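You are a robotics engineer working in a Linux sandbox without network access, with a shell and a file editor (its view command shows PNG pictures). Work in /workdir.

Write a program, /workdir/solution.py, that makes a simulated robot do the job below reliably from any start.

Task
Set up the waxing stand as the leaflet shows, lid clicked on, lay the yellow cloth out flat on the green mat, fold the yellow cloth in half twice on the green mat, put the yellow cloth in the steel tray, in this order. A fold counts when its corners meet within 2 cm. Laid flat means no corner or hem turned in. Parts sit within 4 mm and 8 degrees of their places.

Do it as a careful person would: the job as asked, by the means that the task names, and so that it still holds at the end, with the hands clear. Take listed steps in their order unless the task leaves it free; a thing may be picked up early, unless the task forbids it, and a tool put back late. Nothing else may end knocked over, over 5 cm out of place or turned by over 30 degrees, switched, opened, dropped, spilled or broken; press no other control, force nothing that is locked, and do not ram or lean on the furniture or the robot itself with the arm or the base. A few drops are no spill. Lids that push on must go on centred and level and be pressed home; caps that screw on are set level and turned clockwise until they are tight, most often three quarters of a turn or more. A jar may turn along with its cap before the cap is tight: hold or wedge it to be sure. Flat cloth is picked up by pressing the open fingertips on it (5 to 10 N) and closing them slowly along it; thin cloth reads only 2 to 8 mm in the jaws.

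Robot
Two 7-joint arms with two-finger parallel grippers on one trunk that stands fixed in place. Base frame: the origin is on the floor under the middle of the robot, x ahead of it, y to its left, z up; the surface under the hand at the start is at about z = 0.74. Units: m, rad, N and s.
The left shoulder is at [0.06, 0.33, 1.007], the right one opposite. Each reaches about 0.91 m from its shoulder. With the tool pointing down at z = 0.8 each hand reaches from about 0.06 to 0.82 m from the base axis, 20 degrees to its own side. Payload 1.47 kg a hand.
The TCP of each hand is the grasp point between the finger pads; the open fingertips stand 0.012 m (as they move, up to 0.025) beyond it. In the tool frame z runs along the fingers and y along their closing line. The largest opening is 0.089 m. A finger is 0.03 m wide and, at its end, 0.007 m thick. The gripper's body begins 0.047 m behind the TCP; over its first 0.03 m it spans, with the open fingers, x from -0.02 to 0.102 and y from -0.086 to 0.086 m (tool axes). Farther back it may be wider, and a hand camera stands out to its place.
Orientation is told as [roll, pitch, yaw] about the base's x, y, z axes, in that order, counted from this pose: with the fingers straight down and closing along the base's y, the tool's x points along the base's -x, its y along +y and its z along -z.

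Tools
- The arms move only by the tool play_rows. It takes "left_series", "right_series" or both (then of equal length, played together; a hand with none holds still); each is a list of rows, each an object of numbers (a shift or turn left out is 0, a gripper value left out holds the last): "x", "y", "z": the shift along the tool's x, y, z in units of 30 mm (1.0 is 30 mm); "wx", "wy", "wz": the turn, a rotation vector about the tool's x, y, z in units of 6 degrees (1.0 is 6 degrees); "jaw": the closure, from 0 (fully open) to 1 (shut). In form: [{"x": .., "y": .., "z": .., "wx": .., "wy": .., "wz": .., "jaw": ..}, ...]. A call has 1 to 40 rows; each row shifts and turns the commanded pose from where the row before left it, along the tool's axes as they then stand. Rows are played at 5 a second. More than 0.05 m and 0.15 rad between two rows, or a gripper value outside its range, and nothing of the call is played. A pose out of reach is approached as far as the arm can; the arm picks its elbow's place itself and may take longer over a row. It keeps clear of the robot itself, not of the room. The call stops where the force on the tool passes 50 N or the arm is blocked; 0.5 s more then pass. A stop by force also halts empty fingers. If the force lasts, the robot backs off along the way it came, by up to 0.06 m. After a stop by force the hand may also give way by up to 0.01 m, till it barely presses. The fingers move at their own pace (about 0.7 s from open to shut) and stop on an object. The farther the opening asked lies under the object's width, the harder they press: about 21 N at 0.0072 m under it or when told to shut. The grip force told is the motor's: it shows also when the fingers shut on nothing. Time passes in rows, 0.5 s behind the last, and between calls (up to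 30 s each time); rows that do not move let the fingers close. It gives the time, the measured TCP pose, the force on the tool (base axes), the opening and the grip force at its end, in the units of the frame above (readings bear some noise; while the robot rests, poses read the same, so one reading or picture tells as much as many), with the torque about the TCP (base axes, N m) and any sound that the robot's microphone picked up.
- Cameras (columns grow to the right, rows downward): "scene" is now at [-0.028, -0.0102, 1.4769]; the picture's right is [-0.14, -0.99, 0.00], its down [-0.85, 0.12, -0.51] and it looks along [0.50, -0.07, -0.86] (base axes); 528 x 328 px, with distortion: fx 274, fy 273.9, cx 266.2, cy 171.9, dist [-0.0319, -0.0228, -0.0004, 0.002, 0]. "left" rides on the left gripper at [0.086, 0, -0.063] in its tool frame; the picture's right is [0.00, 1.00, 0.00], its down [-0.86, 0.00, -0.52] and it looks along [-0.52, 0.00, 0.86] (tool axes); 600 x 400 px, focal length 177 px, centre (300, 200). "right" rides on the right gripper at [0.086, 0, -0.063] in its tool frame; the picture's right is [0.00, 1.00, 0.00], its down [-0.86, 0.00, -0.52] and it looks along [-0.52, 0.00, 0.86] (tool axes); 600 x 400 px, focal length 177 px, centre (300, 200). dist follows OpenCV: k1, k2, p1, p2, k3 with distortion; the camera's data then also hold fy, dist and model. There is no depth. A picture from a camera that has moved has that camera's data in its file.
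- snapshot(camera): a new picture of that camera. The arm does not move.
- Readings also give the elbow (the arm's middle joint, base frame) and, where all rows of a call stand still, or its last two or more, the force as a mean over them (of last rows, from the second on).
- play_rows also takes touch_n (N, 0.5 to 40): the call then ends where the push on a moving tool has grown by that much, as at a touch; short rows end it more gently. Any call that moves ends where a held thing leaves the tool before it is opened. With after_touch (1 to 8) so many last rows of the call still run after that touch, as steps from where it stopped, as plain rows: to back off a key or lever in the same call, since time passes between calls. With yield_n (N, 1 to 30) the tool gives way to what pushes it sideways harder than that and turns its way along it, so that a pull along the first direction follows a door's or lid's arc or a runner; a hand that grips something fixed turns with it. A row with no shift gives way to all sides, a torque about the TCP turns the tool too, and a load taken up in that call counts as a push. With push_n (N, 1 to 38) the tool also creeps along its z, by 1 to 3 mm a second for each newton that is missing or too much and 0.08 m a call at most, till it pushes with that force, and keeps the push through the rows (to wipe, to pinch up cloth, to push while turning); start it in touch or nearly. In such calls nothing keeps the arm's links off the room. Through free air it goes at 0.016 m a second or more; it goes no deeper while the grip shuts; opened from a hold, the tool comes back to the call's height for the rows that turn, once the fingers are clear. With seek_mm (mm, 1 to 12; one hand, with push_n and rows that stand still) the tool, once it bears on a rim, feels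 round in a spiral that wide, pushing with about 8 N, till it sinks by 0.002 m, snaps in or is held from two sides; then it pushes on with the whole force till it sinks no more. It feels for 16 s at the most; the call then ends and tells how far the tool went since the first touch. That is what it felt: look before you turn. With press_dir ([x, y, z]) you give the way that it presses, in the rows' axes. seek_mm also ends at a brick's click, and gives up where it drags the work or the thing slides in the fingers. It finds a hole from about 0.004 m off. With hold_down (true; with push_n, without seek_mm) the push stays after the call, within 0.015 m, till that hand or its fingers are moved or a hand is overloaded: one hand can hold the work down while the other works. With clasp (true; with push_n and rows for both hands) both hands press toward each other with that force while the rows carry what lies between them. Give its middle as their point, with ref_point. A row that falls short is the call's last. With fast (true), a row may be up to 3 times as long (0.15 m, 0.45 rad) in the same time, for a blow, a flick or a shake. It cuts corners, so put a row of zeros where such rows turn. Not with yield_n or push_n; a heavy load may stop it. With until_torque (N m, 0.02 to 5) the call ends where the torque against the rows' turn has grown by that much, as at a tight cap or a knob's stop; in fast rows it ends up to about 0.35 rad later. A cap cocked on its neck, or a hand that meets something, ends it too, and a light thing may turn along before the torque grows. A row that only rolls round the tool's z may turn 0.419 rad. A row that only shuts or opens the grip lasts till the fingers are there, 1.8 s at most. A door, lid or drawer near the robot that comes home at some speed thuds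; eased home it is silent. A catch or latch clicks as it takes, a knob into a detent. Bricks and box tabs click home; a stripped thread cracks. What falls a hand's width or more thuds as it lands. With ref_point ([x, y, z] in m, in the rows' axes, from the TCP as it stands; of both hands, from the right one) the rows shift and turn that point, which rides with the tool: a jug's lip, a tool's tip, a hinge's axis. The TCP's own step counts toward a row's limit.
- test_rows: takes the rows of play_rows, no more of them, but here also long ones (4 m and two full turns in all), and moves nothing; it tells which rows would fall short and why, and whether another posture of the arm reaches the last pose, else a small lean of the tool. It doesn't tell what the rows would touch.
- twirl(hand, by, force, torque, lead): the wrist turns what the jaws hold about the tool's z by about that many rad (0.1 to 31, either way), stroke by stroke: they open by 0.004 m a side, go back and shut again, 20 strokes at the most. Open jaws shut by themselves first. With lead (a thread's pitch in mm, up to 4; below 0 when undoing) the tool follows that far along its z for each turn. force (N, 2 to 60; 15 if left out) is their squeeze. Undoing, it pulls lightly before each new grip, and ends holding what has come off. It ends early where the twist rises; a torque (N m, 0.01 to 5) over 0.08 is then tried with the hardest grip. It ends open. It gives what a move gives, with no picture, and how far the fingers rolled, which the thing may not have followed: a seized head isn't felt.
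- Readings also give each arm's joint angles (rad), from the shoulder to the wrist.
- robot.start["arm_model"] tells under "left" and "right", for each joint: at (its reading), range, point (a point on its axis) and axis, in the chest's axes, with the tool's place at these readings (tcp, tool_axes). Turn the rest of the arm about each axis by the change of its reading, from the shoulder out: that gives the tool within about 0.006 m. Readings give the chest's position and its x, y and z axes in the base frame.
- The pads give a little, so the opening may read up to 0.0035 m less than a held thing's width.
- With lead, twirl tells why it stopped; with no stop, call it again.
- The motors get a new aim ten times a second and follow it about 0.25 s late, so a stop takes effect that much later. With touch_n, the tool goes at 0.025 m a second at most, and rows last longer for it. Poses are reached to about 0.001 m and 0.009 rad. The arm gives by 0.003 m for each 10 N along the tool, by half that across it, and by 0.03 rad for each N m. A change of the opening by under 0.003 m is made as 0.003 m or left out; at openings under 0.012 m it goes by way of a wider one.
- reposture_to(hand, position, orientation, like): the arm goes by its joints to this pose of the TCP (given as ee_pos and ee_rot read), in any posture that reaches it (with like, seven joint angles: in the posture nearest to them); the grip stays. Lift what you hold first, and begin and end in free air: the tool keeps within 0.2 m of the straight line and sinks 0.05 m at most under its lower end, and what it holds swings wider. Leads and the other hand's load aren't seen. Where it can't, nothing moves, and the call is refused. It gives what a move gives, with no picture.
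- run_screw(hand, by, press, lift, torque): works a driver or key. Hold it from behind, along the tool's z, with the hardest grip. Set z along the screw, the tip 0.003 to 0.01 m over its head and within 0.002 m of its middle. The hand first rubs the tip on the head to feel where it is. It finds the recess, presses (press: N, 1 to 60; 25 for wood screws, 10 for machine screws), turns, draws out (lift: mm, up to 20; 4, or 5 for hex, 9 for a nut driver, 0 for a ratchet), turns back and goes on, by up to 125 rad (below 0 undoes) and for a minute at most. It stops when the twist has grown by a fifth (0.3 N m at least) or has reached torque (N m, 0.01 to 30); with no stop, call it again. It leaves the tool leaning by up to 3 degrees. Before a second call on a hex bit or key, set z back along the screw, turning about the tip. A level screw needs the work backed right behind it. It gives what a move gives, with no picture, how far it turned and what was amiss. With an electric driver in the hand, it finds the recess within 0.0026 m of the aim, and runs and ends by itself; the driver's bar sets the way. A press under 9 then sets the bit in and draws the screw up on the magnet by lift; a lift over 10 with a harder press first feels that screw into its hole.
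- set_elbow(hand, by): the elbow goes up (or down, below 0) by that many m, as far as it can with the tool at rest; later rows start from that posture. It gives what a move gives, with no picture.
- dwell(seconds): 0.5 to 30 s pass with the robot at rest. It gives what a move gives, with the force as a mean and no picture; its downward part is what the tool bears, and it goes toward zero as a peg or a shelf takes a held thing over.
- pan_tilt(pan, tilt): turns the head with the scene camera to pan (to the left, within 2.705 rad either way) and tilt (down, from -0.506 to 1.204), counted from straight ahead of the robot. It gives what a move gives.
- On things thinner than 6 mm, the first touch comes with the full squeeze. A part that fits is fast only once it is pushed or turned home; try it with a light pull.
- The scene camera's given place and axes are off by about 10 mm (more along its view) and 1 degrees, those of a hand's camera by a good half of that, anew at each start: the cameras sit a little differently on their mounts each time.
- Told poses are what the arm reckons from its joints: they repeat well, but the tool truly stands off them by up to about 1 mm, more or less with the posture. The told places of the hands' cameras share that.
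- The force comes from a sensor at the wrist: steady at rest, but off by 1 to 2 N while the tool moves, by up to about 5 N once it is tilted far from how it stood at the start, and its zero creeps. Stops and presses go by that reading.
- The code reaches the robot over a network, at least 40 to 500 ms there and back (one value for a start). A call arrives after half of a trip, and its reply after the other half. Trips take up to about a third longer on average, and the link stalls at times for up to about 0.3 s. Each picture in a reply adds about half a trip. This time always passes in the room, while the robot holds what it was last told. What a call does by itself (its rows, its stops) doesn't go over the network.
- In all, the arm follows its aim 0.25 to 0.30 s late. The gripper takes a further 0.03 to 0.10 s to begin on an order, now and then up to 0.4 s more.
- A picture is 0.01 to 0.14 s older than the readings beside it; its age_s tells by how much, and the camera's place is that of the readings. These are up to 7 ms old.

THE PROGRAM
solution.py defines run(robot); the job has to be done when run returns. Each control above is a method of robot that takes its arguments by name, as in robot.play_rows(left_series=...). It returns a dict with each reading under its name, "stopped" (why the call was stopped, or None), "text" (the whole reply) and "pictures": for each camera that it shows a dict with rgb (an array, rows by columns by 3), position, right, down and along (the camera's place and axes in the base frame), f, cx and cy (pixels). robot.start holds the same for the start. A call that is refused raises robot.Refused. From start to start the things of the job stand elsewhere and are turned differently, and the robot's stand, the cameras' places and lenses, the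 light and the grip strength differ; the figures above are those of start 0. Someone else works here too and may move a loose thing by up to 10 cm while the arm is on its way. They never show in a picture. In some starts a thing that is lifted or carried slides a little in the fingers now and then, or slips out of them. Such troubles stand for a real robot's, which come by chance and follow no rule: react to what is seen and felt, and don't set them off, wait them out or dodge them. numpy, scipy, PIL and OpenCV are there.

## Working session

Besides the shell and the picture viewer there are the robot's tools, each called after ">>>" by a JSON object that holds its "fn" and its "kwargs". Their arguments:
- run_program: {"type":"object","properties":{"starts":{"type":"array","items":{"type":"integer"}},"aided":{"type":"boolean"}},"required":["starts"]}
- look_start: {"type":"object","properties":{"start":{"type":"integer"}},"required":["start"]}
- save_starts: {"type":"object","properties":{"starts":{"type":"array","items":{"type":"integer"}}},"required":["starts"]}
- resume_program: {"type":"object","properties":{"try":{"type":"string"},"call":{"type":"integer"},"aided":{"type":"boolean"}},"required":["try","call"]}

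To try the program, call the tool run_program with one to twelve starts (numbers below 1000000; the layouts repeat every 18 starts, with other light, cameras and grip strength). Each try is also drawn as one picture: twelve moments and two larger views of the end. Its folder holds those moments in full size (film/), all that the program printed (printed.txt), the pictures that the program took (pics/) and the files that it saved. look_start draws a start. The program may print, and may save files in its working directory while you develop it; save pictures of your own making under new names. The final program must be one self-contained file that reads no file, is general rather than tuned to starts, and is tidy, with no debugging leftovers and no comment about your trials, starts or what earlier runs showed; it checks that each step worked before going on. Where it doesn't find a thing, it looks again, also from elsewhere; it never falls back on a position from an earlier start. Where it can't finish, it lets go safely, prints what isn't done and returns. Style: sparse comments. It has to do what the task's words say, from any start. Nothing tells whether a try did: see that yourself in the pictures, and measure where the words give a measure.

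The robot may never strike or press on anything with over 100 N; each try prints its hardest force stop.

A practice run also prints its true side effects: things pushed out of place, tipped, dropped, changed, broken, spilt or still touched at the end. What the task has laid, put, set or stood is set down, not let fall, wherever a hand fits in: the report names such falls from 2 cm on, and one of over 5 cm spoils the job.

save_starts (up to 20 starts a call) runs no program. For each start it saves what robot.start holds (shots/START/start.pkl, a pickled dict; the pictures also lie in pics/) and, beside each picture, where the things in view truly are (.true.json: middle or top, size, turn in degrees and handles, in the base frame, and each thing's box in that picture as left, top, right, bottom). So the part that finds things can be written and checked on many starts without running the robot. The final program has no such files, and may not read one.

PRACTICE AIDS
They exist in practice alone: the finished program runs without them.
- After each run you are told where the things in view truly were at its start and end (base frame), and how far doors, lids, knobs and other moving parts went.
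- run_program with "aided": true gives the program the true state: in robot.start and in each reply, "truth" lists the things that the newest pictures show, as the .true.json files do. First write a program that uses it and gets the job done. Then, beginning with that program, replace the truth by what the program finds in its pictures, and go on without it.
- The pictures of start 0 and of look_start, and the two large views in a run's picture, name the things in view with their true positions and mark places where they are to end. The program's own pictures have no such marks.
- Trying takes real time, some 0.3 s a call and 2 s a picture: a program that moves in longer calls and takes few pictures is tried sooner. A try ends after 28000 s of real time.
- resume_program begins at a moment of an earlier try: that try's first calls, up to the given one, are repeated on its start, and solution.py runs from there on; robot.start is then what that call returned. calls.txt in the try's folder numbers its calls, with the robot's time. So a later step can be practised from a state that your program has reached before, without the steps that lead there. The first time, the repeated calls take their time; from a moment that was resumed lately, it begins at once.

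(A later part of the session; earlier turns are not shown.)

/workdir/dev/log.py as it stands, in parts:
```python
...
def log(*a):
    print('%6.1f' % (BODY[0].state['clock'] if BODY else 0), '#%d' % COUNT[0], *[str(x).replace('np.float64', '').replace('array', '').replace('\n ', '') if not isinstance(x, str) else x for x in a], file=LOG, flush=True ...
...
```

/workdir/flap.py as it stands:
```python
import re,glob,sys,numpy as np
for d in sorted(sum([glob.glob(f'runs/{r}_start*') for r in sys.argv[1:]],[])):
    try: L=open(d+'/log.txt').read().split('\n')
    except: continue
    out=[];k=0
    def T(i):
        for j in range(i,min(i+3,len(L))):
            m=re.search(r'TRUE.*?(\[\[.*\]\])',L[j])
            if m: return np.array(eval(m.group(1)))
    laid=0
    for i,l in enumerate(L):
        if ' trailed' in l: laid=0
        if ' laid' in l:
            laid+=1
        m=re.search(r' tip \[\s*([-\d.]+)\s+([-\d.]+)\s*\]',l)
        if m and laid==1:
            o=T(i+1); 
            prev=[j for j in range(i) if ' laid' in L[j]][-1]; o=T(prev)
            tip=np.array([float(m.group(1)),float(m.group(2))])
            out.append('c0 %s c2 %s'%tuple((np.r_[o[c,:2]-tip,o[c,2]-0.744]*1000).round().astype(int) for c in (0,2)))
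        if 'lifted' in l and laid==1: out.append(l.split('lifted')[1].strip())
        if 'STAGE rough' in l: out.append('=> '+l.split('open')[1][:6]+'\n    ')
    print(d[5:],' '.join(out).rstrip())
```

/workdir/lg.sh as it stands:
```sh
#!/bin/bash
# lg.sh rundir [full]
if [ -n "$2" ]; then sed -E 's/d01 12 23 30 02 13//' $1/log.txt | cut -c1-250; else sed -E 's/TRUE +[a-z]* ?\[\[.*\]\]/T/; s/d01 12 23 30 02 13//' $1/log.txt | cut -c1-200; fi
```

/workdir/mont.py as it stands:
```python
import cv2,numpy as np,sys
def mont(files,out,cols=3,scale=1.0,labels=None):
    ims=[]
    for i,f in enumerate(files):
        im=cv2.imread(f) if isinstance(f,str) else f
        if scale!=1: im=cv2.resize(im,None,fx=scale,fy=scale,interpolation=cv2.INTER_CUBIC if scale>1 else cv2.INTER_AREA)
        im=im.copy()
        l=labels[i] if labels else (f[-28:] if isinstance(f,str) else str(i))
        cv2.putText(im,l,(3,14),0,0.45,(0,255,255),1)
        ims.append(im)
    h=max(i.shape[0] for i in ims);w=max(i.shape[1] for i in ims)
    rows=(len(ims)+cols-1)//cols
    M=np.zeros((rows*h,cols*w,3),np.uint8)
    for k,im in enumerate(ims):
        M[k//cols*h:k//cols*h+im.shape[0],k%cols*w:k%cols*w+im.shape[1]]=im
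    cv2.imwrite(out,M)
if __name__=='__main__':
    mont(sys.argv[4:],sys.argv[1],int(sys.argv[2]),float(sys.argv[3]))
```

>>> {"fn": "run_program", "kwargs": {"starts": [0,1,2,3,8,9,10,11,12,13,15,17], "aided": true}}

```text
start 0: the program ran to its end; ended at 380 s after 178 calls; force stops 0; side effects: none; picture: runs/090_start0/film.png
truly, at the start (base frame, m): wax pot middle [0.537, 0.386, 0.769], turned -16.0 degrees; felt dauber middle [0.383, 0.382, 0.777], turned -5.0 degrees; billet rest middle [0.43, 0.245, 0.767], turned 23.0 degrees; billet rest middle [0.6, 0.287, 0.767], turned -104.0 degrees; sample billet middle [0.55, 0.465, 0.752], turned 175.0 degrees; pot lid middle [0.51, 0.237, 0.748], turned -161.0 degrees; yellow cloth middle [0.429, -0.445, 0.763], its own corners [[0.423, -0.402, 0.745], [0.339, -0.497, 0.774], [0.42, -0.467, 0.774], [0.565, -0.412, 0.741]], 28% lying open; green mat top [0.435, -0.055, 0.743], turned -90.0 degrees; wax tray top [0.403, -0.431, 0.744], turned -117.0 degrees; steel tray middle [0.403, -0.431, 0.752], turned -117.0 degrees; leaflet middle [0.789, 0.153, 0.873], turned -90.0 degrees
truly, at the end (base frame, m): wax pot middle [0.537, 0.386, 0.769], turned -16.0 degrees; felt dauber middle [0.383, 0.382, 0.777], turned -5.0 degrees; billet rest middle [0.43, 0.245, 0.767], turned 23.0 degrees; billet rest middle [0.6, 0.287, 0.767], turned -104.0 degrees; sample billet middle [0.55, 0.465, 0.752], turned 175.0 degrees; pot lid middle [0.51, 0.237, 0.748], turned -161.0 degrees; yellow cloth middle [0.446, -0.057, 0.747], its own corners [[0.301, 0.09, 0.749], [0.57, 0.104, 0.746], [0.596, -0.202, 0.751], [0.321, -0.222, 0.745]], 87% lying open; green mat top [0.435, -0.055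, 0.743], turned -90.0 degrees; wax tray top [0.403, -0.431, 0.744], turned -117.0 degrees; steel tray middle [0.403, -0.431, 0.752], turned -117.0 degrees; leaflet middle [0.789, 0.153, 0.873], turned -90.0 degrees

start 1: the program ran to its end; ended at 813 s after 337 calls; force stops 0; side effects: none; picture: runs/090_start1/film.png
truly, at the start (base frame, m): wax pot middle [0.611, 0.297, 0.769], turned 100.0 degrees; felt dauber middle [0.787, 0.364, 0.777], turned -57.0 degrees; billet rest middle [0.67, 0.366, 0.767], turned 3.0 degrees; billet rest middle [0.548, 0.354, 0.767], turned 21.0 degrees; sample billet middle [0.752, 0.532, 0.752], turned 158.0 degrees; pot lid middle [0.632, 0.469, 0.748], turned 85.0 degrees; yellow cloth middle [0.579, -0.31, 0.763], its own corners [[0.543, -0.287, 0.745], [0.561, -0.412, 0.774], [0.59, -0.331, 0.774], [0.642, -0.185, 0.741]], 28% lying open; green mat top [0.585, 0.045, 0.743], turned -90.0 degrees; steel tray middle [0.551, -0.322, 0.752], turned -67.0 degrees
truly, at the end (base frame, m): wax pot middle [0.611, 0.297, 0.769], turned 100.0 degrees; felt dauber middle [0.787, 0.364, 0.777], turned -57.0 degrees; billet rest middle [0.67, 0.366, 0.767], turned 3.0 degrees; billet rest middle [0.548, 0.354, 0.767], turned 21.0 degrees; sample billet middle [0.752, 0.532, 0.752], turned 158.0 degrees; pot lid middle [0.632, 0.469, 0.748], turned 85.0 degrees; yellow cloth middle [0.696, 0.039, 0.755], its own corners [[0.703, -0.089, 0.756], [0.685, 0.19, 0.764], [0.544, 0.093, 0.748], [0.678, 0.014, 0.744]], 36% lying open; green mat top [0.585, 0.045, 0.743], turned -90.0 degrees; wax tray top [0.551, -0.322, 0.744], turned -67.0 degrees; steel tray middle [0.551, -0.322, 0.752], turned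 -67.0 degrees; leaflet middle [0.961, 0.299, 0.873], turned -91.0 degrees

start 2: the program ran to its end; ended at 290 s after 160 calls; force stops 0; side effects: none; picture: runs/090_start2/film.png
truly, at the start (base frame, m): wax pot middle [0.701, 0.365, 0.769], turned 83.0 degrees; felt dauber middle [0.529, 0.352, 0.777], turned 49.0 degrees; billet rest middle [0.607, 0.37, 0.767], turned 159.0 degrees; billet rest middle [0.496, 0.576, 0.767], turned -34.0 degrees; sample billet middle [0.61, 0.521, 0.752], turned -78.0 degrees; pot lid middle [0.716, 0.48, 0.748], turned 97.0 degrees; yellow cloth middle [0.589, -0.305, 0.763], its own corners [[0.555, -0.279, 0.745], [0.562, -0.406, 0.774], [0.598, -0.327, 0.775], [0.662, -0.186, 0.741]], 28% lying open; green mat top [0.535, 0.045, 0.743], turned -90.0 degrees; steel tray middle [0.56, -0.314, 0.752], turned -72.0 degrees
truly, at the end (base frame, m): wax pot middle [0.701, 0.365, 0.769], turned 83.0 degrees; felt dauber middle [0.529, 0.352, 0.777], turned 49.0 degrees; billet rest middle [0.607, 0.37, 0.767], turned 159.0 degrees; billet rest middle [0.496, 0.576, 0.767], turned -34.0 degrees; sample billet middle [0.61, 0.521, 0.752], turned -78.0 degrees; pot lid middle [0.716, 0.48, 0.748], turned 97.0 degrees; yellow cloth middle [0.526, 0.041, 0.745], its own corners [[0.667, 0.073, 0.745], [0.383, 0.147, 0.744], [0.376, -0.084, 0.744], [0.684, -0.096, 0.745]], 81% lying open; green mat top [0.535, 0.045, 0.743], turned -90.0 degrees; wax tray top [0.56, -0.314, 0.744], turned -72.0 degrees; steel tray middle [0.56, -0.314, 0.752], turned -72.0 degrees; leaflet middle [0.874, 0.447, 0.873], turned -88.0 degrees

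start 3: the program ran to its end; ended at 319 s after 150 calls; force stops 0; side effects: none; picture: runs/090_start3/film.png
truly, at the start (base frame, m): wax pot middle [0.668, 0.324, 0.769], turned -151.0 degrees; felt dauber middle [0.482, 0.424, 0.777], turned -149.0 degrees; billet rest middle [0.518, 0.512, 0.767], turned -102.0 degrees; billet rest middle [0.57, 0.411, 0.767], turned -175.0 degrees; sample billet middle [0.655, 0.567, 0.752], turned -101.0 degrees; pot lid middle [0.642, 0.42, 0.748], turned -179.0 degrees; yellow cloth middle [0.484, -0.259, 0.763], its own corners [[0.457, -0.226, 0.745], [0.436, -0.351, 0.774], [0.489, -0.282, 0.774], [0.582, -0.158, 0.741]], 28% lying open; green mat top [0.485, 0.095, 0.743], turned -90.0 degrees; wax tray top [0.454, -0.261, 0.744], turned -84.0 degrees; steel tray middle [0.454, -0.261, 0.752], turned -84.0 degrees; leaflet middle [0.832, 0.356, 0.873], turned -86.0 degrees
truly, at the end (base frame, m): wax pot middle [0.668, 0.324, 0.769], turned -151.0 degrees; felt dauber middle [0.482, 0.424, 0.777], turned -149.0 degrees; billet rest middle [0.518, 0.512, 0.767], turned -102.0 degrees; billet rest middle [0.57, 0.411, 0.767], turned -175.0 degrees; sample billet middle [0.655, 0.567, 0.752], turned -101.0 degrees; pot lid middle [0.642, 0.42, 0.748], turned -179.0 degrees; yellow cloth middle [0.545, 0.077, 0.75], its own corners [[0.387, 0.202, 0.748], [0.616, 0.203, 0.756], [0.686, 0.002, 0.741], [0.41, 0.058, 0.745]], 58% lying open; green mat top [0.485, 0.095, 0.743], turned -90.0 degrees; wax tray top [0.454, -0.261, 0.744], turned -84.0 degrees; steel tray middle [0.454, -0.261, 0.752], turned -84.0 degrees; leaflet middle [0.832, 0.356, 0.873], turned -86.0 degrees

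start 8: the program ran to its end; ended at 519 s after 246 calls; force stops 0; side effects: none; picture: runs/090_start8/film.png
truly, at the start (base frame, m): wax pot middle [0.471, 0.232, 0.769], turned -89.0 degrees; felt dauber middle [0.387, 0.569, 0.777], turned -8.0 degrees; billet rest middle [0.611, 0.266, 0.767], turned -148.0 degrees; billet rest middle [0.477, 0.403, 0.767], turned 87.0 degrees; sample billet middle [0.57, 0.505, 0.752], turned 125.0 degrees; pot lid middle [0.507, 0.325, 0.748], turned -149.0 degrees; yellow cloth middle [0.564, -0.359, 0.763], its own corners [[0.53, -0.333, 0.745], [0.536, -0.46, 0.774], [0.573, -0.382, 0.775], [0.639, -0.241, 0.741]], 28% lying open; green mat top [0.485, -0.005, 0.743], turned -90.0 degrees; wax tray top [0.535, -0.368, 0.744], turned -72.0 degrees; steel tray middle [0.535, -0.368, 0.752], turned -72.0 degrees
truly, at the end (base frame, m): wax pot middle [0.471, 0.232, 0.769], turned -89.0 degrees; felt dauber middle [0.387, 0.569, 0.777], turned -8.0 degrees; billet rest middle [0.611, 0.266, 0.767], turned -148.0 degrees; billet rest middle [0.477, 0.403, 0.767], turned 87.0 degrees; sample billet middle [0.57, 0.505, 0.752], turned 125.0 degrees; pot lid middle [0.507, 0.325, 0.748], turned -149.0 degrees; yellow cloth middle [0.537, 0.002, 0.748], its own corners [[0.402, -0.041, 0.746], [0.625, -0.096, 0.764], [0.605, 0.125, 0.748], [0.408, 0.141, 0.744]], 67% lying open; green mat top [0.485, -0.005, 0.743], turned -90.0 degrees; wax tray top [0.535, -0.368, 0.744], turned -72.0 degrees; steel tray middle [0.535, -0.368, 0.752], turned -72.0 degrees; leaflet middle [0.845, 0.336, 0.873], turned -94.0 degrees

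start 9: the program ran to its end; ended at 544 s after 289 calls; force stops 1, the hardest at 50 N; side effects: none; picture: runs/090_start9/film.png
truly, at the start (base frame, m): wax pot middle [0.485, 0.148, 0.769], turned -152.0 degrees; felt dauber middle [0.293, 0.392, 0.777], turned 164.0 degrees; billet rest middle [0.426, 0.244, 0.767], turned 126.0 degrees; billet rest middle [0.558, 0.216, 0.767], turned 167.0 degrees; sample billet middle [0.392, 0.393, 0.752], turned 78.0 degrees; pot lid middle [0.371, 0.15, 0.748], turned 165.0 degrees; yellow cloth middle [0.448, -0.466, 0.763], its own corners [[0.429, -0.427, 0.745], [0.38, -0.544, 0.774], [0.447, -0.49, 0.774], [0.566, -0.39, 0.741]], 28% lying open; green mat top [0.385, -0.105, 0.743], turned -90.0 degrees; leaflet middle [0.729, 0.172, 0.873], turned -80.0 degrees; steel tray middle [0.418, -0.461, 0.752], turned -98.0 degrees
truly, at the end (base frame, m): wax pot middle [0.485, 0.148, 0.769], turned -152.0 degrees; felt dauber middle [0.293, 0.392, 0.777], turned 164.0 degrees; billet rest middle [0.426, 0.244, 0.767], turned 126.0 degrees; billet rest middle [0.558, 0.216, 0.767], turned 167.0 degrees; sample billet middle [0.392, 0.393, 0.752], turned 78.0 degrees; pot lid middle [0.371, 0.15, 0.748], turned 165.0 degrees; yellow cloth middle [0.394, -0.114, 0.745], its own corners [[0.558, 0.034, 0.749], [0.538, -0.274, 0.747], [0.226, -0.253, 0.746], [0.248, 0.042, 0.744]], 93% lying open; green mat top [0.385, -0.105, 0.743], turned -90.0 degrees; wax tray top [0.418, -0.461, 0.744], turned -98.0 degrees; steel tray middle [0.418, -0.461, 0.752], turned -98.0 degrees; leaflet middle [0.729, 0.172, 0.873], turned -80.0 degrees

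start 10: the program ran to its end; ended at 520 s after 251 calls; force stops 0; side effects: none; picture: runs/090_start10/film.png
truly, at the start (base frame, m): wax pot middle [0.689, 0.415, 0.769], turned -100.0 degrees; felt dauber middle [0.52, 0.531, 0.777], turned 131.0 degrees; billet rest middle [0.529, 0.301, 0.767], turned -112.0 degrees; billet rest middle [0.659, 0.318, 0.767], turned -106.0 degrees; sample billet middle [0.657, 0.25, 0.752], turned 3.0 degrees; pot lid middle [0.588, 0.406, 0.748], turned 67.0 degrees; yellow cloth middle [0.496, -0.368, 0.763], its own corners [[0.472, -0.333, 0.745], [0.438, -0.454, 0.774], [0.498, -0.392, 0.774], [0.604, -0.28, 0.741]], 28% lying open; green mat top [0.535, -0.005, 0.743], turned -90.0 degrees; steel tray middle [0.466, -0.368, 0.752], turned -91.0 degrees
truly, at the end (base frame, m): wax pot middle [0.689, 0.415, 0.769], turned -100.0 degrees; felt dauber middle [0.52, 0.531, 0.777], turned 131.0 degrees; billet rest middle [0.529, 0.301, 0.767], turned -112.0 degrees; billet rest middle [0.659, 0.318, 0.767], turned -106.0 degrees; sample billet middle [0.657, 0.25, 0.752], turned 3.0 degrees; pot lid middle [0.588, 0.406, 0.748], turned 67.0 degrees; yellow cloth middle [0.608, -0.009, 0.749], its own corners [[0.448, -0.134, 0.744], [0.689, -0.05, 0.754], [0.646, 0.121, 0.755], [0.502, 0.039, 0.756]], 60% lying open; green mat top [0.535, -0.005, 0.743], turned -90.0 degrees; wax tray top [0.466, -0.368, 0.744], turned -91.0 degrees; steel tray middle [0.466, -0.368, 0.752], turned -91.0 degrees; leaflet middle [0.901, 0.297, 0.873], turned -87.0 degrees

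start 11: the program ran to its end; ended at 403 s after 170 calls; force stops 0; side effects: none; picture: runs/090_start11/film.png
truly, at the start (base frame, m): wax pot middle [0.614, 0.203, 0.769], turned -5.0 degrees; felt dauber middle [0.618, 0.379, 0.777], turned 164.0 degrees; billet rest middle [0.637, 0.287, 0.767], turned -31.0 degrees; billet rest middle [0.711, 0.268, 0.767], turned 129.0 degrees; sample billet middle [0.748, 0.431, 0.752], turned -36.0 degrees; pot lid middle [0.711, 0.193, 0.748], turned 0.0 degrees; yellow cloth middle [0.639, -0.41, 0.763], its own corners [[0.602, -0.388, 0.745], [0.623, -0.513, 0.774], [0.651, -0.431, 0.774], [0.699, -0.283, 0.741]], 28% lying open; green mat top [0.585, -0.055, 0.743], turned -90.0 degrees; steel tray middle [0.612, -0.422, 0.752], turned -66.0 degrees
truly, at the end (base frame, m): wax pot middle [0.614, 0.203, 0.769], turned -5.0 degrees; felt dauber middle [0.618, 0.379, 0.777], turned 164.0 degrees; billet rest middle [0.637, 0.287, 0.767], turned -31.0 degrees; billet rest middle [0.711, 0.268, 0.767], turned 129.0 degrees; sample billet middle [0.748, 0.431, 0.752], turned -36.0 degrees; pot lid middle [0.711, 0.193, 0.748], turned 0.0 degrees; yellow cloth middle [0.663, -0.062, 0.748], its own corners [[0.675, 0.072, 0.753], [0.499, 0.047, 0.744], [0.6, -0.071, 0.744], [0.716, -0.199, 0.768]], 56% lying open; green mat top [0.585, -0.055, 0.743], turned -90.0 degrees; wax tray top [0.612, -0.422, 0.744], turned -66.0 degrees; steel tray middle [0.612, -0.422, 0.752], turned -66.0 degrees; leaflet middle [0.943, 0.22, 0.873], turned -92.0 degrees

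start 12: the program ran to its end; ended at 671 s after 324 calls; force stops 0; side effects: none; picture: runs/090_start12/film.png
truly, at the start (base frame, m): wax pot middle [0.582, 0.282, 0.769], turned 9.0 degrees; felt dauber middle [0.607, 0.411, 0.777], turned -156.0 degrees; billet rest middle [0.574, 0.196, 0.767], turned 105.0 degrees; billet rest middle [0.786, 0.067, 0.767], turned 92.0 degrees; sample billet middle [0.707, 0.271, 0.752], turned -21.0 degrees; pot lid middle [0.728, 0.413, 0.748], turned -49.0 degrees; yellow cloth middle [0.616, -0.408, 0.763], its own corners [[0.575, -0.395, 0.745], [0.622, -0.512, 0.774], [0.632, -0.426, 0.775], [0.647, -0.272, 0.741]], 28% lying open; green mat top [0.535, -0.055, 0.743], turned -90.0 degrees; wax tray top [0.592, -0.426, 0.744], turned -53.0 degrees; steel tray middle [0.592, -0.426, 0.752], turned -53.0 degrees
truly, at the end (base frame, m): wax pot middle [0.582, 0.282, 0.769], turned 9.0 degrees; felt dauber middle [0.607, 0.411, 0.777], turned -156.0 degrees; billet rest middle [0.574, 0.196, 0.767], turned 105.0 degrees; billet rest middle [0.786, 0.067, 0.767], turned 92.0 degrees; sample billet middle [0.707, 0.271, 0.752], turned -21.0 degrees; pot lid middle [0.728, 0.413, 0.748], turned -49.0 degrees; yellow cloth middle [0.53, -0.066, 0.746], its own corners [[0.367, -0.208, 0.746], [0.676, -0.221, 0.751], [0.675, 0.076, 0.748], [0.378, 0.094, 0.748]], 93% lying open; green mat top [0.535, -0.055, 0.743], turned -90.0 degrees; wax tray top [0.592, -0.426, 0.744], turned -53.0 degrees; steel tray middle [0.592, -0.426, 0.752], turned -53.0 degrees; leaflet middle [0.902, 0.32, 0.873], turned -91.0 degrees

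start 13: the program ran to its end; ended at 654 s after 323 calls; force stops 0; side effects: none; picture: runs/090_start13/film.png
truly, at the start (base frame, m): wax pot middle [0.39, 0.065, 0.769], turned 144.0 degrees; felt dauber middle [0.352, 0.239, 0.777], turned 171.0 degrees; billet rest middle [0.474, 0.129, 0.767], turned 16.0 degrees; billet rest middle [0.513, 0.044, 0.767], turned 92.0 degrees; sample billet middle [0.462, 0.292, 0.752], turned -26.0 degrees; pot lid middle [0.39, 0.167, 0.748], turned 93.0 degrees; yellow cloth middle [0.413, -0.595, 0.763], its own corners [[0.402, -0.554, 0.745], [0.33, -0.658, 0.774], [0.407, -0.618, 0.774], [0.544, -0.546, 0.741]], 28% lying open; green mat top [0.385, -0.205, 0.743], turned -90.0 degrees; wax tray top [0.385, -0.585, 0.744], turned -110.0 degrees; steel tray middle [0.385, -0.585, 0.752], turned -110.0 degrees; leaflet middle [0.706, 0.082, 0.873], turned -84.0 degrees
truly, at the end (base frame, m): wax pot middle [0.39, 0.065, 0.769], turned 144.0 degrees; felt dauber middle [0.352, 0.239, 0.777], turned 171.0 degrees; billet rest middle [0.474, 0.129, 0.767], turned 16.0 degrees; billet rest middle [0.513, 0.044, 0.767], turned 92.0 degrees; sample billet middle [0.462, 0.292, 0.752], turned -26.0 degrees; pot lid middle [0.39, 0.167, 0.748], turned 93.0 degrees; yellow cloth middle [0.5, -0.201, 0.75], its own corners [[0.375, -0.255, 0.759], [0.561, -0.324, 0.744], [0.501, -0.112, 0.754], [0.383, -0.084, 0.765]], 54% lying open; green mat top [0.385, -0.205, 0.743], turned -90.0 degrees; wax tray top [0.385, -0.585, 0.744], turned -110.0 degrees; steel tray middle [0.385, -0.585, 0.752], turned -110.0 degrees; leaflet middle [0.706, 0.082, 0.873], turned -84.0 degrees

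start 15: the program ran to its end; ended at 634 s after 307 calls; force stops 0; side effects: none; picture: runs/090_start15/film.png
truly, at the start (base frame, m): wax pot middle [0.618, 0.297, 0.769], turned -79.0 degrees; felt dauber middle [0.806, 0.278, 0.777], turned -155.0 degrees; billet rest middle [0.751, 0.431, 0.767], turned -137.0 degrees; billet rest middle [0.618, 0.213, 0.767], turned -84.0 degrees; sample billet middle [0.627, 0.474, 0.752], turned 157.0 degrees; pot lid middle [0.714, 0.281, 0.748], turned 77.0 degrees; yellow cloth middle [0.678, -0.36, 0.763], its own corners [[0.659, -0.321, 0.745], [0.608, -0.437, 0.774], [0.676, -0.383, 0.774], [0.797, -0.286, 0.741]], 28% lying open; green mat top [0.635, -0.005, 0.743], turned -90.0 degrees; wax tray top [0.648, -0.355, 0.744], turned -99.0 degrees
truly, at the end (base frame, m): wax pot middle [0.618, 0.297, 0.769], turned -79.0 degrees; felt dauber middle [0.806, 0.278, 0.777], turned -155.0 degrees; billet rest middle [0.751, 0.431, 0.767], turned -137.0 degrees; billet rest middle [0.618, 0.213, 0.767], turned -84.0 degrees; sample billet middle [0.627, 0.474, 0.752], turned 157.0 degrees; pot lid middle [0.714, 0.281, 0.748], turned 77.0 degrees; yellow cloth middle [0.761, -0.025, 0.76], its own corners [[0.734, 0.114, 0.744], [0.714, 0.016, 0.744], [0.755, 0.014, 0.77], [0.686, -0.094, 0.763]], 22% lying open; green mat top [0.635, -0.005, 0.743], turned -90.0 degrees; wax tray top [0.648, -0.355, 0.744], turned -99.0 degrees; steel tray middle [0.648, -0.355, 0.752], turned -99.0 degrees

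start 17: the program ran to its end; ended at 473 s after 222 calls; force stops 0; side effects: none; picture: runs/090_start17/film.png
truly, at the start (base frame, m): wax pot middle [0.663, 0.2, 0.769], turned -87.0 degrees; felt dauber middle [0.683, 0.424, 0.777], turned 177.0 degrees; billet rest middle [0.796, 0.21, 0.767], turned 28.0 degrees; billet rest middle [0.88, 0.437, 0.767], turned -88.0 degrees; sample billet middle [0.722, 0.504, 0.752], turned 179.0 degrees; pot lid middle [0.678, 0.349, 0.748], turned 13.0 degrees; yellow cloth middle [0.692, -0.397, 0.763], its own corners [[0.659, -0.37, 0.745], [0.662, -0.496, 0.774], [0.7, -0.42, 0.775], [0.769, -0.28, 0.741]], 28% lying open; green mat top [0.685, -0.055, 0.743], turned -90.0 degrees; wax tray top [0.663, -0.405, 0.744], turned -74.0 degrees
truly, at the end (base frame, m): wax pot middle [0.663, 0.2, 0.769], turned -87.0 degrees; felt dauber middle [0.683, 0.424, 0.777], turned 177.0 degrees; billet rest middle [0.796, 0.21, 0.767], turned 28.0 degrees; billet rest middle [0.88, 0.437, 0.767], turned -88.0 degrees; sample billet middle [0.722, 0.504, 0.752], turned 179.0 degrees; pot lid middle [0.678, 0.349, 0.748], turned 13.0 degrees; yellow cloth middle [0.77, -0.038, 0.749], its own corners [[0.637, 0.069, 0.744], [0.775, 0.032, 0.762], [0.805, -0.19, 0.757], [0.62, -0.157, 0.747]], 60% lying open; green mat top [0.685, -0.055, 0.743], turned -90.0 degrees; wax tray top [0.663, -0.405, 0.744], turned -74.0 degrees; steel tray middle [0.663, -0.405, 0.752], turned -74.0 degrees
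```

```bash
cd /workdir; cat > st.sh <<'E'
#!/bin/bash
cd /workdir; for d in $(ls -d runs/$1_start* | sort -V); do echo "== $d"; grep -E 'STAGE|CRASH|Error|Trouble|Slipped|Refused' $d/log.txt | sed -E 's/STAGE //; s/^ *[0-9.]+ //; s/ xy  z.*//; s/,//g' | cut -c1-170; done
E
./st.sh 090
```

```text
== runs/090_start0
#94 open_up open 0.51 [157 251 236 189 307 263]
#122 turn_over open 0.66 [173 257 211 315 361 322]
#152 spread open 0.96 [310 301 314 300 432 435]
#173 missed fold_once
#178 fold1 open 0.87 [269 307 276 313 415 410] xy [269 307 276 313 415 410] z [5 2 7 1]
== runs/090_start1
#97 open_up open 0.51 [174 259 235 216 327 295]
#124 turn_over open 0.56 [161 229 259 161 293 268]
#124 missed turn_over
#129 turn_over open 0.56 [161 229 259 161 293 268]
#201 open_up open 0.37 [148 172 187 142 291 16]
#257 slipped open_up the hands are in the way of each other
#265 open_up open 0.21 [74 96 144 78 165 57]
#327 open_up open 0.36 [280 172 156 107 242 177]
#327 missed turn_over
#332 turn_over open 0.36 [280 172 156 107 242 177]
#332 missed turn_over
#337 turn_over open 0.36 [280 172 156 107 242 177]
#337 CRASH Traceback (most recent call last):
    raise Trouble('the cloth could not be laid flat')
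<run_path>.Trouble: the cloth could not be laid flat
== runs/090_start2
#97 open_up open 0.61 [147 236 267 238 288 328]
#130 spread open 0.81 [293 231 308 170 331 387]
#130 missed turn_over
#135 turn_over open 0.81 [293 231 308 170 331 387]
#135 missed turn_over
#140 turn_over open 0.81 [293 231 308 170 331 387]
#140 missed turn_over
#145 turn_over open 0.81 [293 231 308 170 331 387]
#145 missed turn_over
#150 turn_over open 0.81 [293 231 308 170 331 387]
#150 missed turn_over
#155 turn_over open 0.81 [293 231 308 170 331 387]
#155 missed turn_over
#160 turn_over open 0.81 [293 231 308 170 331 387]
#160 CRASH Traceback (most recent call last):
    raise Trouble('the cloth could not be laid flat')
<run_path>.Trouble: the cloth could not be laid flat
== runs/090_start3
#95 open_up open 0.56 [154 264 229 203 292 303]
#120 turn_over open 0.58 [229 213 282 146 360 252]
#120 missed turn_over
#125 turn_over open 0.58 [229 213 282 146 360 252]
#125 missed turn_over
#130 turn_over open 0.58 [229 213 282 146 360 252]
#130 missed turn_over
#135 turn_over open 0.58 [229 213 282 146 360 252]
#135 missed turn_over
#140 turn_over open 0.58 [229 213 282 146 360 252]
#140 missed turn_over
#145 turn_over open 0.58 [229 213 282 146 360 252]
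#145 missed turn_over
#150 turn_over open 0.58 [229 213 282 146 360 252]
#150 CRASH Traceback (most recent call last):
    raise Trouble('the cloth could not be laid flat')
<run_path>.Trouble: the cloth could not be laid flat
== runs/090_start8
#90 open_up open 0.26 [199 109 202 199 92 275]
#158 open_up open 0.28 [185 147 162 93 79 209]
#221 open_up open 0.67 [230 222 198 182 262 322]
#221 missed turn_over
#226 turn_over open 0.67 [230 222 198 182 262 322]
#226 missed turn_over
#231 turn_over open 0.67 [230 222 198 182 262 322]
#231 missed turn_over
#236 turn_over open 0.67 [230 222 198 182 262 322]
#236 missed turn_over
#241 turn_over open 0.67 [230 222 198 182 262 322]
#241 missed turn_over
#246 turn_over open 0.67 [230 222 198 182 262 322]
#246 CRASH Traceback (most recent call last):
    raise Trouble('the cloth could not be laid flat')
<run_path>.Trouble: the cloth could not be laid flat
== runs/090_start9
#92 open_up open 0.45 [123 201 228 174 213 277]
#92 missed turn_over
#97 turn_over open 0.45 [123 201 228 174 213 277]
#97 missed turn_over
#102 turn_over open 0.45 [123 201 228 174 213 277]
#180 open_up open 0.69 [314 273 229 160 357 312]
#209 spread open 0.88 [290 287 310 285 406 421]
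#229 square_up open 0.88 [299 299 302 299 426 422]
#262 turn_over open 0.7 [280 272 301 119 276 387]
#289 spread open 0.93 [309 313 296 310 439 429]
#289 CRASH Traceback (most recent call last):
    raise Trouble('the cloth could not be laid flat')
<run_path>.Trouble: the cloth could not be laid flat
== runs/090_start10
#87 open_up open 0.44 [174 177 239 148 245 274]
#87 missed turn_over
#92 turn_over open 0.44 [174 177 239 148 245 274]
#92 missed turn_over
#97 turn_over open 0.44 [174 177 239 148 245 274]
#171 slipped open_up the hands are in the way of each other
#178 open_up open 0.21 [162 98 140 141 169 208]
#236 open_up open 0.6 [255 176 166 182 323 207]
#236 missed turn_over
#241 turn_over open 0.6 [255 176 166 182 323 207]
#241 missed turn_over
#246 turn_over open 0.6 [255 176 166 182 323 207]
#246 missed turn_over
#251 turn_over open 0.6 [255 176 166 182 323 207]
#251 CRASH Traceback (most recent call last):
    raise Trouble('the cloth could not be laid flat')
<run_path>.Trouble: the cloth could not be laid flat
== runs/090_start11
#89 open_up open 0.5 [141 232 270 212 275 305]
#117 turn_over open 0.54 [180 171 229 198 302 241]
#145 turn_over open 0.56 [178 155 174 274 162 329]
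#145 missed turn_over
#150 turn_over open 0.56 [178 155 174 274 162 329]
#150 missed turn_over
#155 turn_over open 0.56 [178 155 174 274 162 329]
#155 missed turn_over
#160 turn_over open 0.56 [178 155 174 274 162 329]
#160 missed turn_over
#165 turn_over open 0.56 [178 155 174 274 162 329]
#165 missed turn_over
#170 turn_over open 0.56 [178 155 174 274 162 329]
#170 CRASH Traceback (most recent call last):
    raise Trouble('the cloth could not be laid flat')
<run_path>.Trouble: the cloth could not be laid flat
== runs/090_start12
#100 open_up open 0.63 [132 281 269 219 288 325]
#119 missed spread
#124 spread open 0.61 [109 248 263 217 279 291]
#152 turn_over open 0.55 [134 124 188 177 203 231]
#152 missed turn_over
#157 turn_over open 0.55 [134 124 188 177 203 231]
#239 open_up open 0.59 [176 247 161 218 320 248]
#268 spread open 0.81 [307 291 285 217 412 361]
#294 turn_over open 0.71 [209 249 137 298 304 334]
#324 spread open 0.93 [309 297 298 302 419 434]
#324 CRASH Traceback (most recent call last):
    raise Trouble('the cloth could not be laid flat')
<run_path>.Trouble: the cloth could not be laid flat
== runs/090_start13
#94 open_up open 0.44 [179 181 220 154 247 269]
#94 missed turn_over
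#99 turn_over open 0.44 [179 181 220 154 247 269]
#99 missed turn_over
#104 turn_over open 0.44 [179 181 220 154 247 269]
#173 open_up open 0.69 [232 264 149 230 295 320]
#201 turn_over open 0.63 [184 210 115 227 230 288]
#228 turn_over open 0.58 [237 225 129 210 255 302]
#258 turn_over open 0.3 [133 188 62 172 207 186]
#323 open_up open 0.54 [199 221 122 171 191 300]
#323 CRASH Traceback (most recent call last):
    raise Trouble('the cloth could not be laid flat')
<run_path>.Trouble: the cloth could not be laid flat
== runs/090_start15
#95 open_up open 0.52 [136 251 257 243 305 314]
#124 turn_over open 0.58 [187 235 254 252 354 296]
#159 spread open 0.68 [290 142 266 230 267 381]
#178 turn_over open 0.45 [142 135 194 219 93 322]
#178 missed turn_over
#183 turn_over open 0.45 [142 135 194 219 93 322]
#263 open_up open 0.22 [100 49 128 214 105 115]
#307 CRASH lse None
    raise Trouble('the yellow cloth is not to be seen')
<run_path>.Trouble: the yellow cloth is not to be seen
== runs/090_start17
#97 open_up open 0.7 [158 306 288 196 256 353]
#113 missed spread
#118 spread open 0.68 [131 278 285 198 249 327]
#141 turn_over open 0.66 [124 252 183 304 331 295]
#169 turn_over open 0.65 [132 311 161 283 344 315]
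#184 missed spread
#189 spread open 0.62 [119 269 159 283 330 283]
#212 turn_over open 0.6 [144 224 188 227 309 245]
#212 missed turn_over
#217 turn_over open 0.6 [144 224 188 227 309 245]
#217 missed turn_over
#222 turn_over open 0.6 [144 224 188 227 309 245]
#222 CRASH Traceback (most recent call last):
    raise Trouble('the cloth could not be laid flat')
<run_path>.Trouble: the cloth could not be laid flat
```

```bash
cd /workdir; python3 sv.py 4 0.8 090_0:94 090_1:97 090_2:97 090_3:95 090_8:90 090_9:92 090_10:87 090_11:89 090_12:100 090_13:94 090_15:95 090_17:97; python3 flap.py 090 | grep start | cut -c1-110; ./lg.sh runs/090_start0 | sed -n '5,45p' | cut -c1-130
```

```text
090_start0 c0 [ 1 -3  1] c2 [-3  2  0] [0.0021]
090_start1 c0 [10 21  0] c2 [-1  0  0] [0.0021] c0 [189 178  64] c2 [ 190 -132   41] [0.0017] [0.0021] c0 [109
090_start10 c0 [ 31 -30   0] c2 [-6  2  0] [0.002] c0 [-2 -3  0] c2 [124 157  14] [0.0] [0.002] [0.002] c0 [21
090_start11 c0 [-1 -4  3] c2 [ 0 16  0] [0.0021]
090_start12 c0 [-3 -1  0] c2 [ 2 13  0] [0.0024] c0 [4 6 0] c2 [ 9 20  0] [0.0029] c0 [ 169 -179   50] c2 [199
090_start13 c0 [ 31 -26   0] c2 [-3  3  0] [0.002] c0 [-5 11  0] c2 [-2 -6  0] [0.002] c0 [39 -6  0] c2 [-6  6
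090_start15 c0 [-3 -1  0] c2 [14  3  0] [0.002] c0 [6 1 0] c2 [ 99 -60   2] [0.002]
090_start17 c0 [-3  0  0] c2 [15 17  0] [0.002]
090_start2 c0 [-1  3  1] c2 [-1  0  0] [0.002]
090_start3 c0 [ 0 -2  4] c2 [ 6 14  0] [0.002]
090_start8 c0 [111  66   6] c2 [-2  1  0] [0.0017] [0.0021] c0 [117  53  10] c2 [-3  0  0] [0.0023] c0 [-3  2 
090_start9 c0 [ 39 -27   0] c2 [-4  2  0] [0.002] c0 [203 188  72] c2 [ 186 -119   47] [0.0008] [0.0081] c0 [2
  60.3 #29 [ 0.4342 -0.0566 -0.0003] [0.7045 0.1594 0.0125]
  68.2 #35 heap [ 0.3992 -0.4326 -0.474 ] [ 0.5598 -0.4156] [-0.9391 -0.3436] [ 0.5241 -0.4286] 0.0003166527869026964 True
  75.6 #38   imbalance [0.4] [(6.6)]
  77.1 #39   imbalance [-0.33] [(8.0)]
  78.5 #40   imbalance [0.02] [(8.0)]
  82.8 #41 pinched [(([ 0.5267, -0.4282,  0.7907]), ([ 0.  , -0.01]), 0.0021)]
  84.0 #42 lifted [0.0021]
  84.0 #42    T open 0.27 top 0.798  [130, 89, 144, 134, 68, 233]
  84.0 #42 trail -3.61 -5.12
  97.7 #48 trailed
  97.7 #48    T open 0.4 top 0.829  [118, 154, 272, 265, 88, 382]
 104.0 #49    elbow left -0.12 play_rows
 105.8 #51 tip [ 0.4975 -0.074 ] [-0.1162 -0.9932]
 112.0 #54   imbalance [-0.02] [(7.5)]
 120.3 #55 pinched [(([ 0.4925, -0.118 ,  0.7692]), ([ 0., -0.]), 0.0044)]
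 121.6 #56 lifted [0.0017]
 121.6 #56    T open 0.38 top 0.829  [112, 149, 271, 264, 89, 373]
 125.5 #58   imbalance [-0.33] [(7.6)]
 127.0 #59   imbalance [-0.27] [(7.1)]
 128.4 #60   imbalance [-0.21] [(7.2)]
 137.1 #61 pinched [(([ 0.4946, -0.1199,  0.7694]), ([-0.  , -0.01]), 0.0063)]
 138.4 #62 lifted [0.0021]
 138.4 #62    T open 0.35 top 0.829  [107, 156, 270, 266, 97, 371]
 149.9 #69 hanging 0.311 room 0.155 0.4 [(0.5), (0.9), (1.9)]
 149.9 #69    T open 0.19 top 1.047  [253, 251, 221, 205, 116, 302]
 156.4 #73 laid
 156.4 #73    T open 0.3 top 0.819  [271, 271, 229, 223, 6, 289]
 162.0 #77 tip [ 0.3879 -0.0686] [ 0.9962 -0.0875]
 168.2 #80   imbalance [-0.22] [(7.4)]
 176.1 #81 pinched [(([ 0.4379, -0.0742,  0.7698]), ([-0., -0.]), 0.0044)]
 177.4 #82 lifted [0.0021]
 177.4 #82    T open 0.32 top 0.815  [203, 209, 229, 229, 15, 315]
 183.9 #85 hanging 0.183 room 0.043 0.3 [(3.3)]
 183.9 #85    T open 0.12 top 1.084  [264, 271, 233, 194, 351, 303]
 190.2 #89 laid
 190.2 #89    T open 0.49 top 0.816  [136, 251, 238, 168, 278, 261]
 197.3 #94 survey 0.534 True blunt [32.  0.  7.  4.] sides [179. 222. 246. 269.]
 197.3 #94    T open 0.51 top 0.802  [157, 251, 236, 189, 307, 263]
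 197.3 #94 STAGE open_up open 0.51 [157, 251, 236, 189, 307, 263] xy  z [58, 0, 0, 0]
 208.8 #97   imbalance [0.43 0.57] [(7.4), (6.2)]
 210.3 #98   imbalance [0.51 0.02] [(7.1), (5.6)]
```

View /workdir/v/a.png

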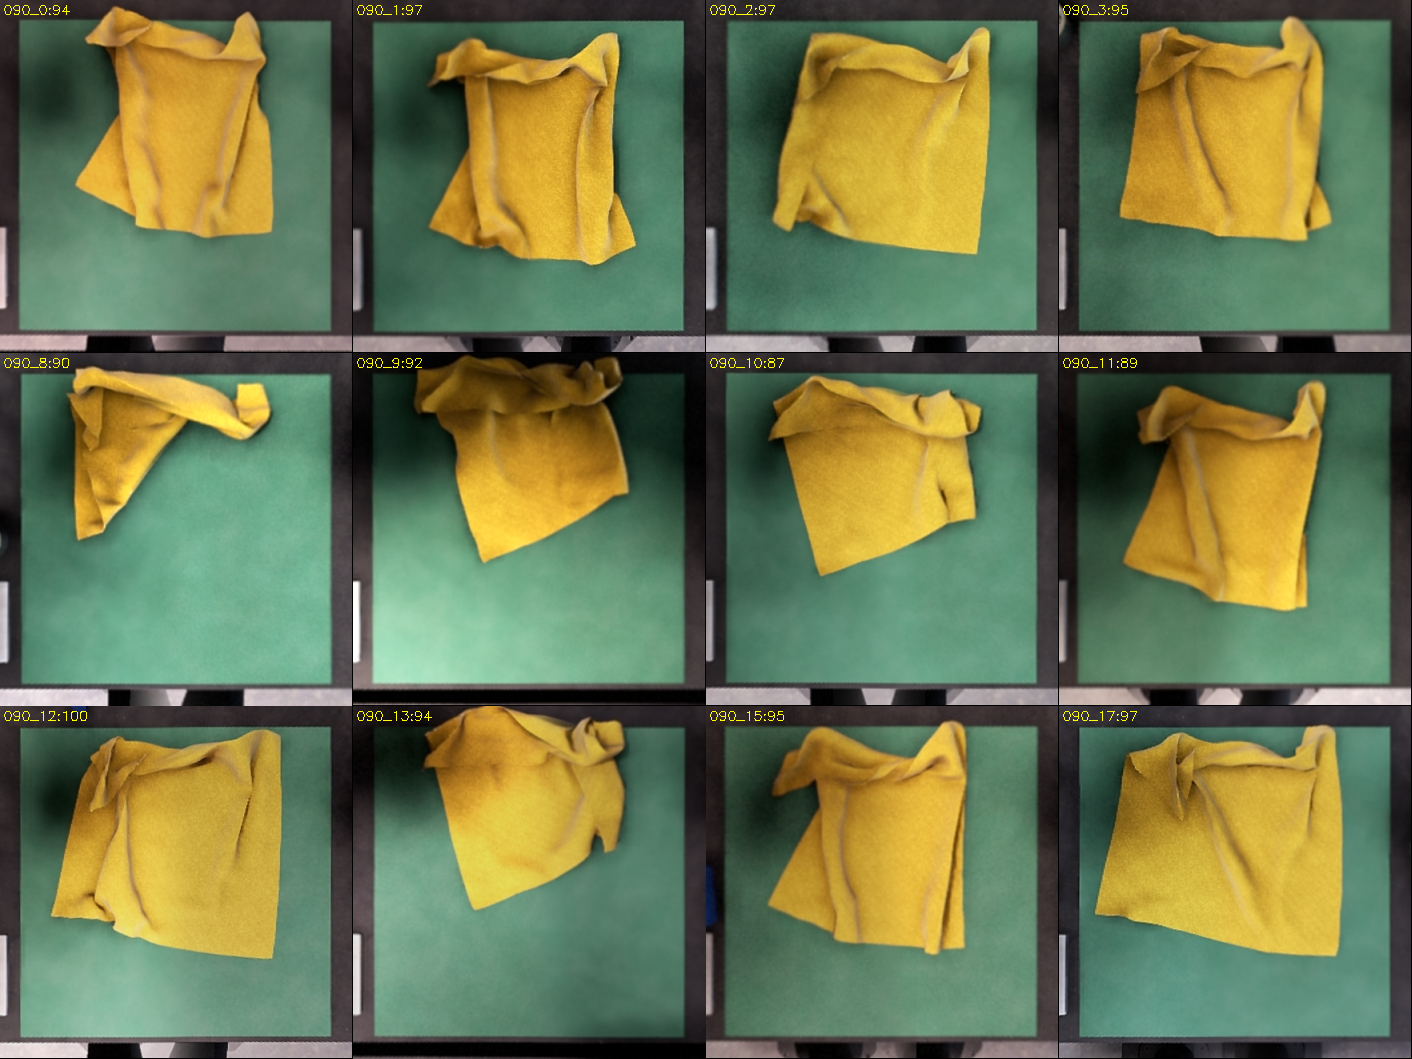

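```bash
cd /workdir; python3 sv.py 4 0.8 090_0:122 090_0:152 090_0:178 090_2:130 090_9:180 090_9:209 090_9:229 090_9:289 090_12:239 090_12:268 090_12:294 090_12:324; ./lg.sh runs/090_start0 | sed -n '/STAGE spread/,$p' | cut -c1-150; ./lg.sh runs/090_start17 | sed -n '/STAGE open_up/,/missed/p' | cut -c1-170 | head -20; grep -h 'too close' runs/090_*/log.txt | wc -l
```

```text
 326.5 #152 STAGE spread open 0.96 [310, 301, 314, 300, 432, 435] xy  z [5, 1, 4, 1]
 332.7 #155   imbalance [ 0.1  -0.05] [(6.6), (7.3)]
 340.6 #156 pinched [(([0.4402, 0.083 , 0.7693]), ([ 0., -0.]), 0.004), (([ 0.4528, -0.198 ,  0.7687]), ([0., 0.]), 0.0021)]
 341.9 #157 lifted [0.0021, 0.0021]
 341.9 #157    T open 0.91 top 0.762  [286, 308, 284, 309, 421, 420]
 341.9 #158   lengths left [141. 152.]
 341.9 #159   lengths right [146. 127.]
 346.0 #161   imbalance [ 0.23 -0.04] [(8.2), (7.0)]
 355.3 #162 pinched [(([0.4332, 0.0816, 0.7694]), ([ 0.01, -0.01]), 0.0032), (([ 0.4568, -0.1974,  0.7689]), ([-0., -0.]), 0.0053)]
 356.5 #163 lifted [0.0021, 0.0021]
 356.5 #163    T open 0.89 top 0.765  [272, 307, 281, 311, 416, 413]
 356.5 #164   lengths left [137. 140.]
 356.5 #165   lengths right [146. 127.]
 360.7 #167   imbalance [ 0.56 -0.18] [(5.7), (6.7)]
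 362.1 #168   imbalance [-0.43 -0.18] [(5.3), (6.8)]
 363.6 #169   imbalance [-0.18 -0.24] [(6.0), (5.9)]
 372.5 #170 pinched [(([0.4288, 0.0797, 0.7696]), ([ 0.01, -0.02]), 0.0), (([ 0.4628, -0.1975,  0.7691]), ([-0., -0.]), 0.0021)]
 373.5 #171    >> play_rows ['stopped in row 3 (left hand): the held thing left the tool; the commanded pose is now the measured one']
 373.5 #171 lifted [0.0, 0.0021]
 373.5 #171    T open 0.87 top 0.767  [269, 307, 276, 313, 415, 410]
 373.5 #172   lengths left [141. 135.]
 373.5 #173   lengths right [141. 127.]
 373.5 #173 STAGE missed fold_once
 379.2 #178 survey 0.889 True blunt [5. 6. 2. 1.] sides [309. 269. 313. 277.]
 379.2 #178    T open 0.87 top 0.767  [269, 307, 276, 313, 415, 410]
 379.2 #178 STAGE fold1 open 0.87 [269, 307, 276, 313, 415, 410] xy [269, 307, 276, 313, 415, 410] z [5, 2, 7, 1]
 208.7 #97 STAGE open_up open 0.7 [158, 306, 288, 196, 256, 353] xy  z [5, 2, 0, 0]
 218.4 #100   imbalance [0.88 1.  ] [(7.4), (7.6)]
 219.9 #101   imbalance [-0.27  0.05] [(6.7), (7.1)]
 221.5 #102   imbalance [-0.28  0.1 ] [(6.7), (7.1)]
 223.0 #103   imbalance [0.24 0.06] [(6.9), (7.1)]
 225.7 #104 pinched [(([0.6777, 0.0776, 0.7687]), ([-0.01,  0.01]), 0.002), (([ 0.6353, -0.1462,  0.7688]), ([-0.01, -0.02]), 0.0)]
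 227.0 #105 lifted [0.002, 0.0]
 227.0 #105    T open 0.68 top 0.782  [127, 279, 286, 198, 253, 322]
 231.0 #107   imbalance [-0.12] [(7.0)]
 235.1 #108 pinched [(([ 0.6381, -0.1442,  0.7688]), ([-0.01, -0.01]), 0.0)]
 236.4 #109 lifted [0.0]
 236.4 #109    T open 0.68 top 0.782  [127, 279, 287, 198, 254, 322]
 240.4 #111   imbalance [-0.24] [(6.2)]
 243.9 #112 pinched [(([ 0.6396, -0.1429,  0.7688]), ([-0.  , -0.01]), 0.0)]
 245.2 #113 lifted [0.0]
 245.2 #113    T open 0.67 top 0.783  [127, 274, 285, 198, 249, 322]
 245.2 #113 STAGE missed spread
38
```

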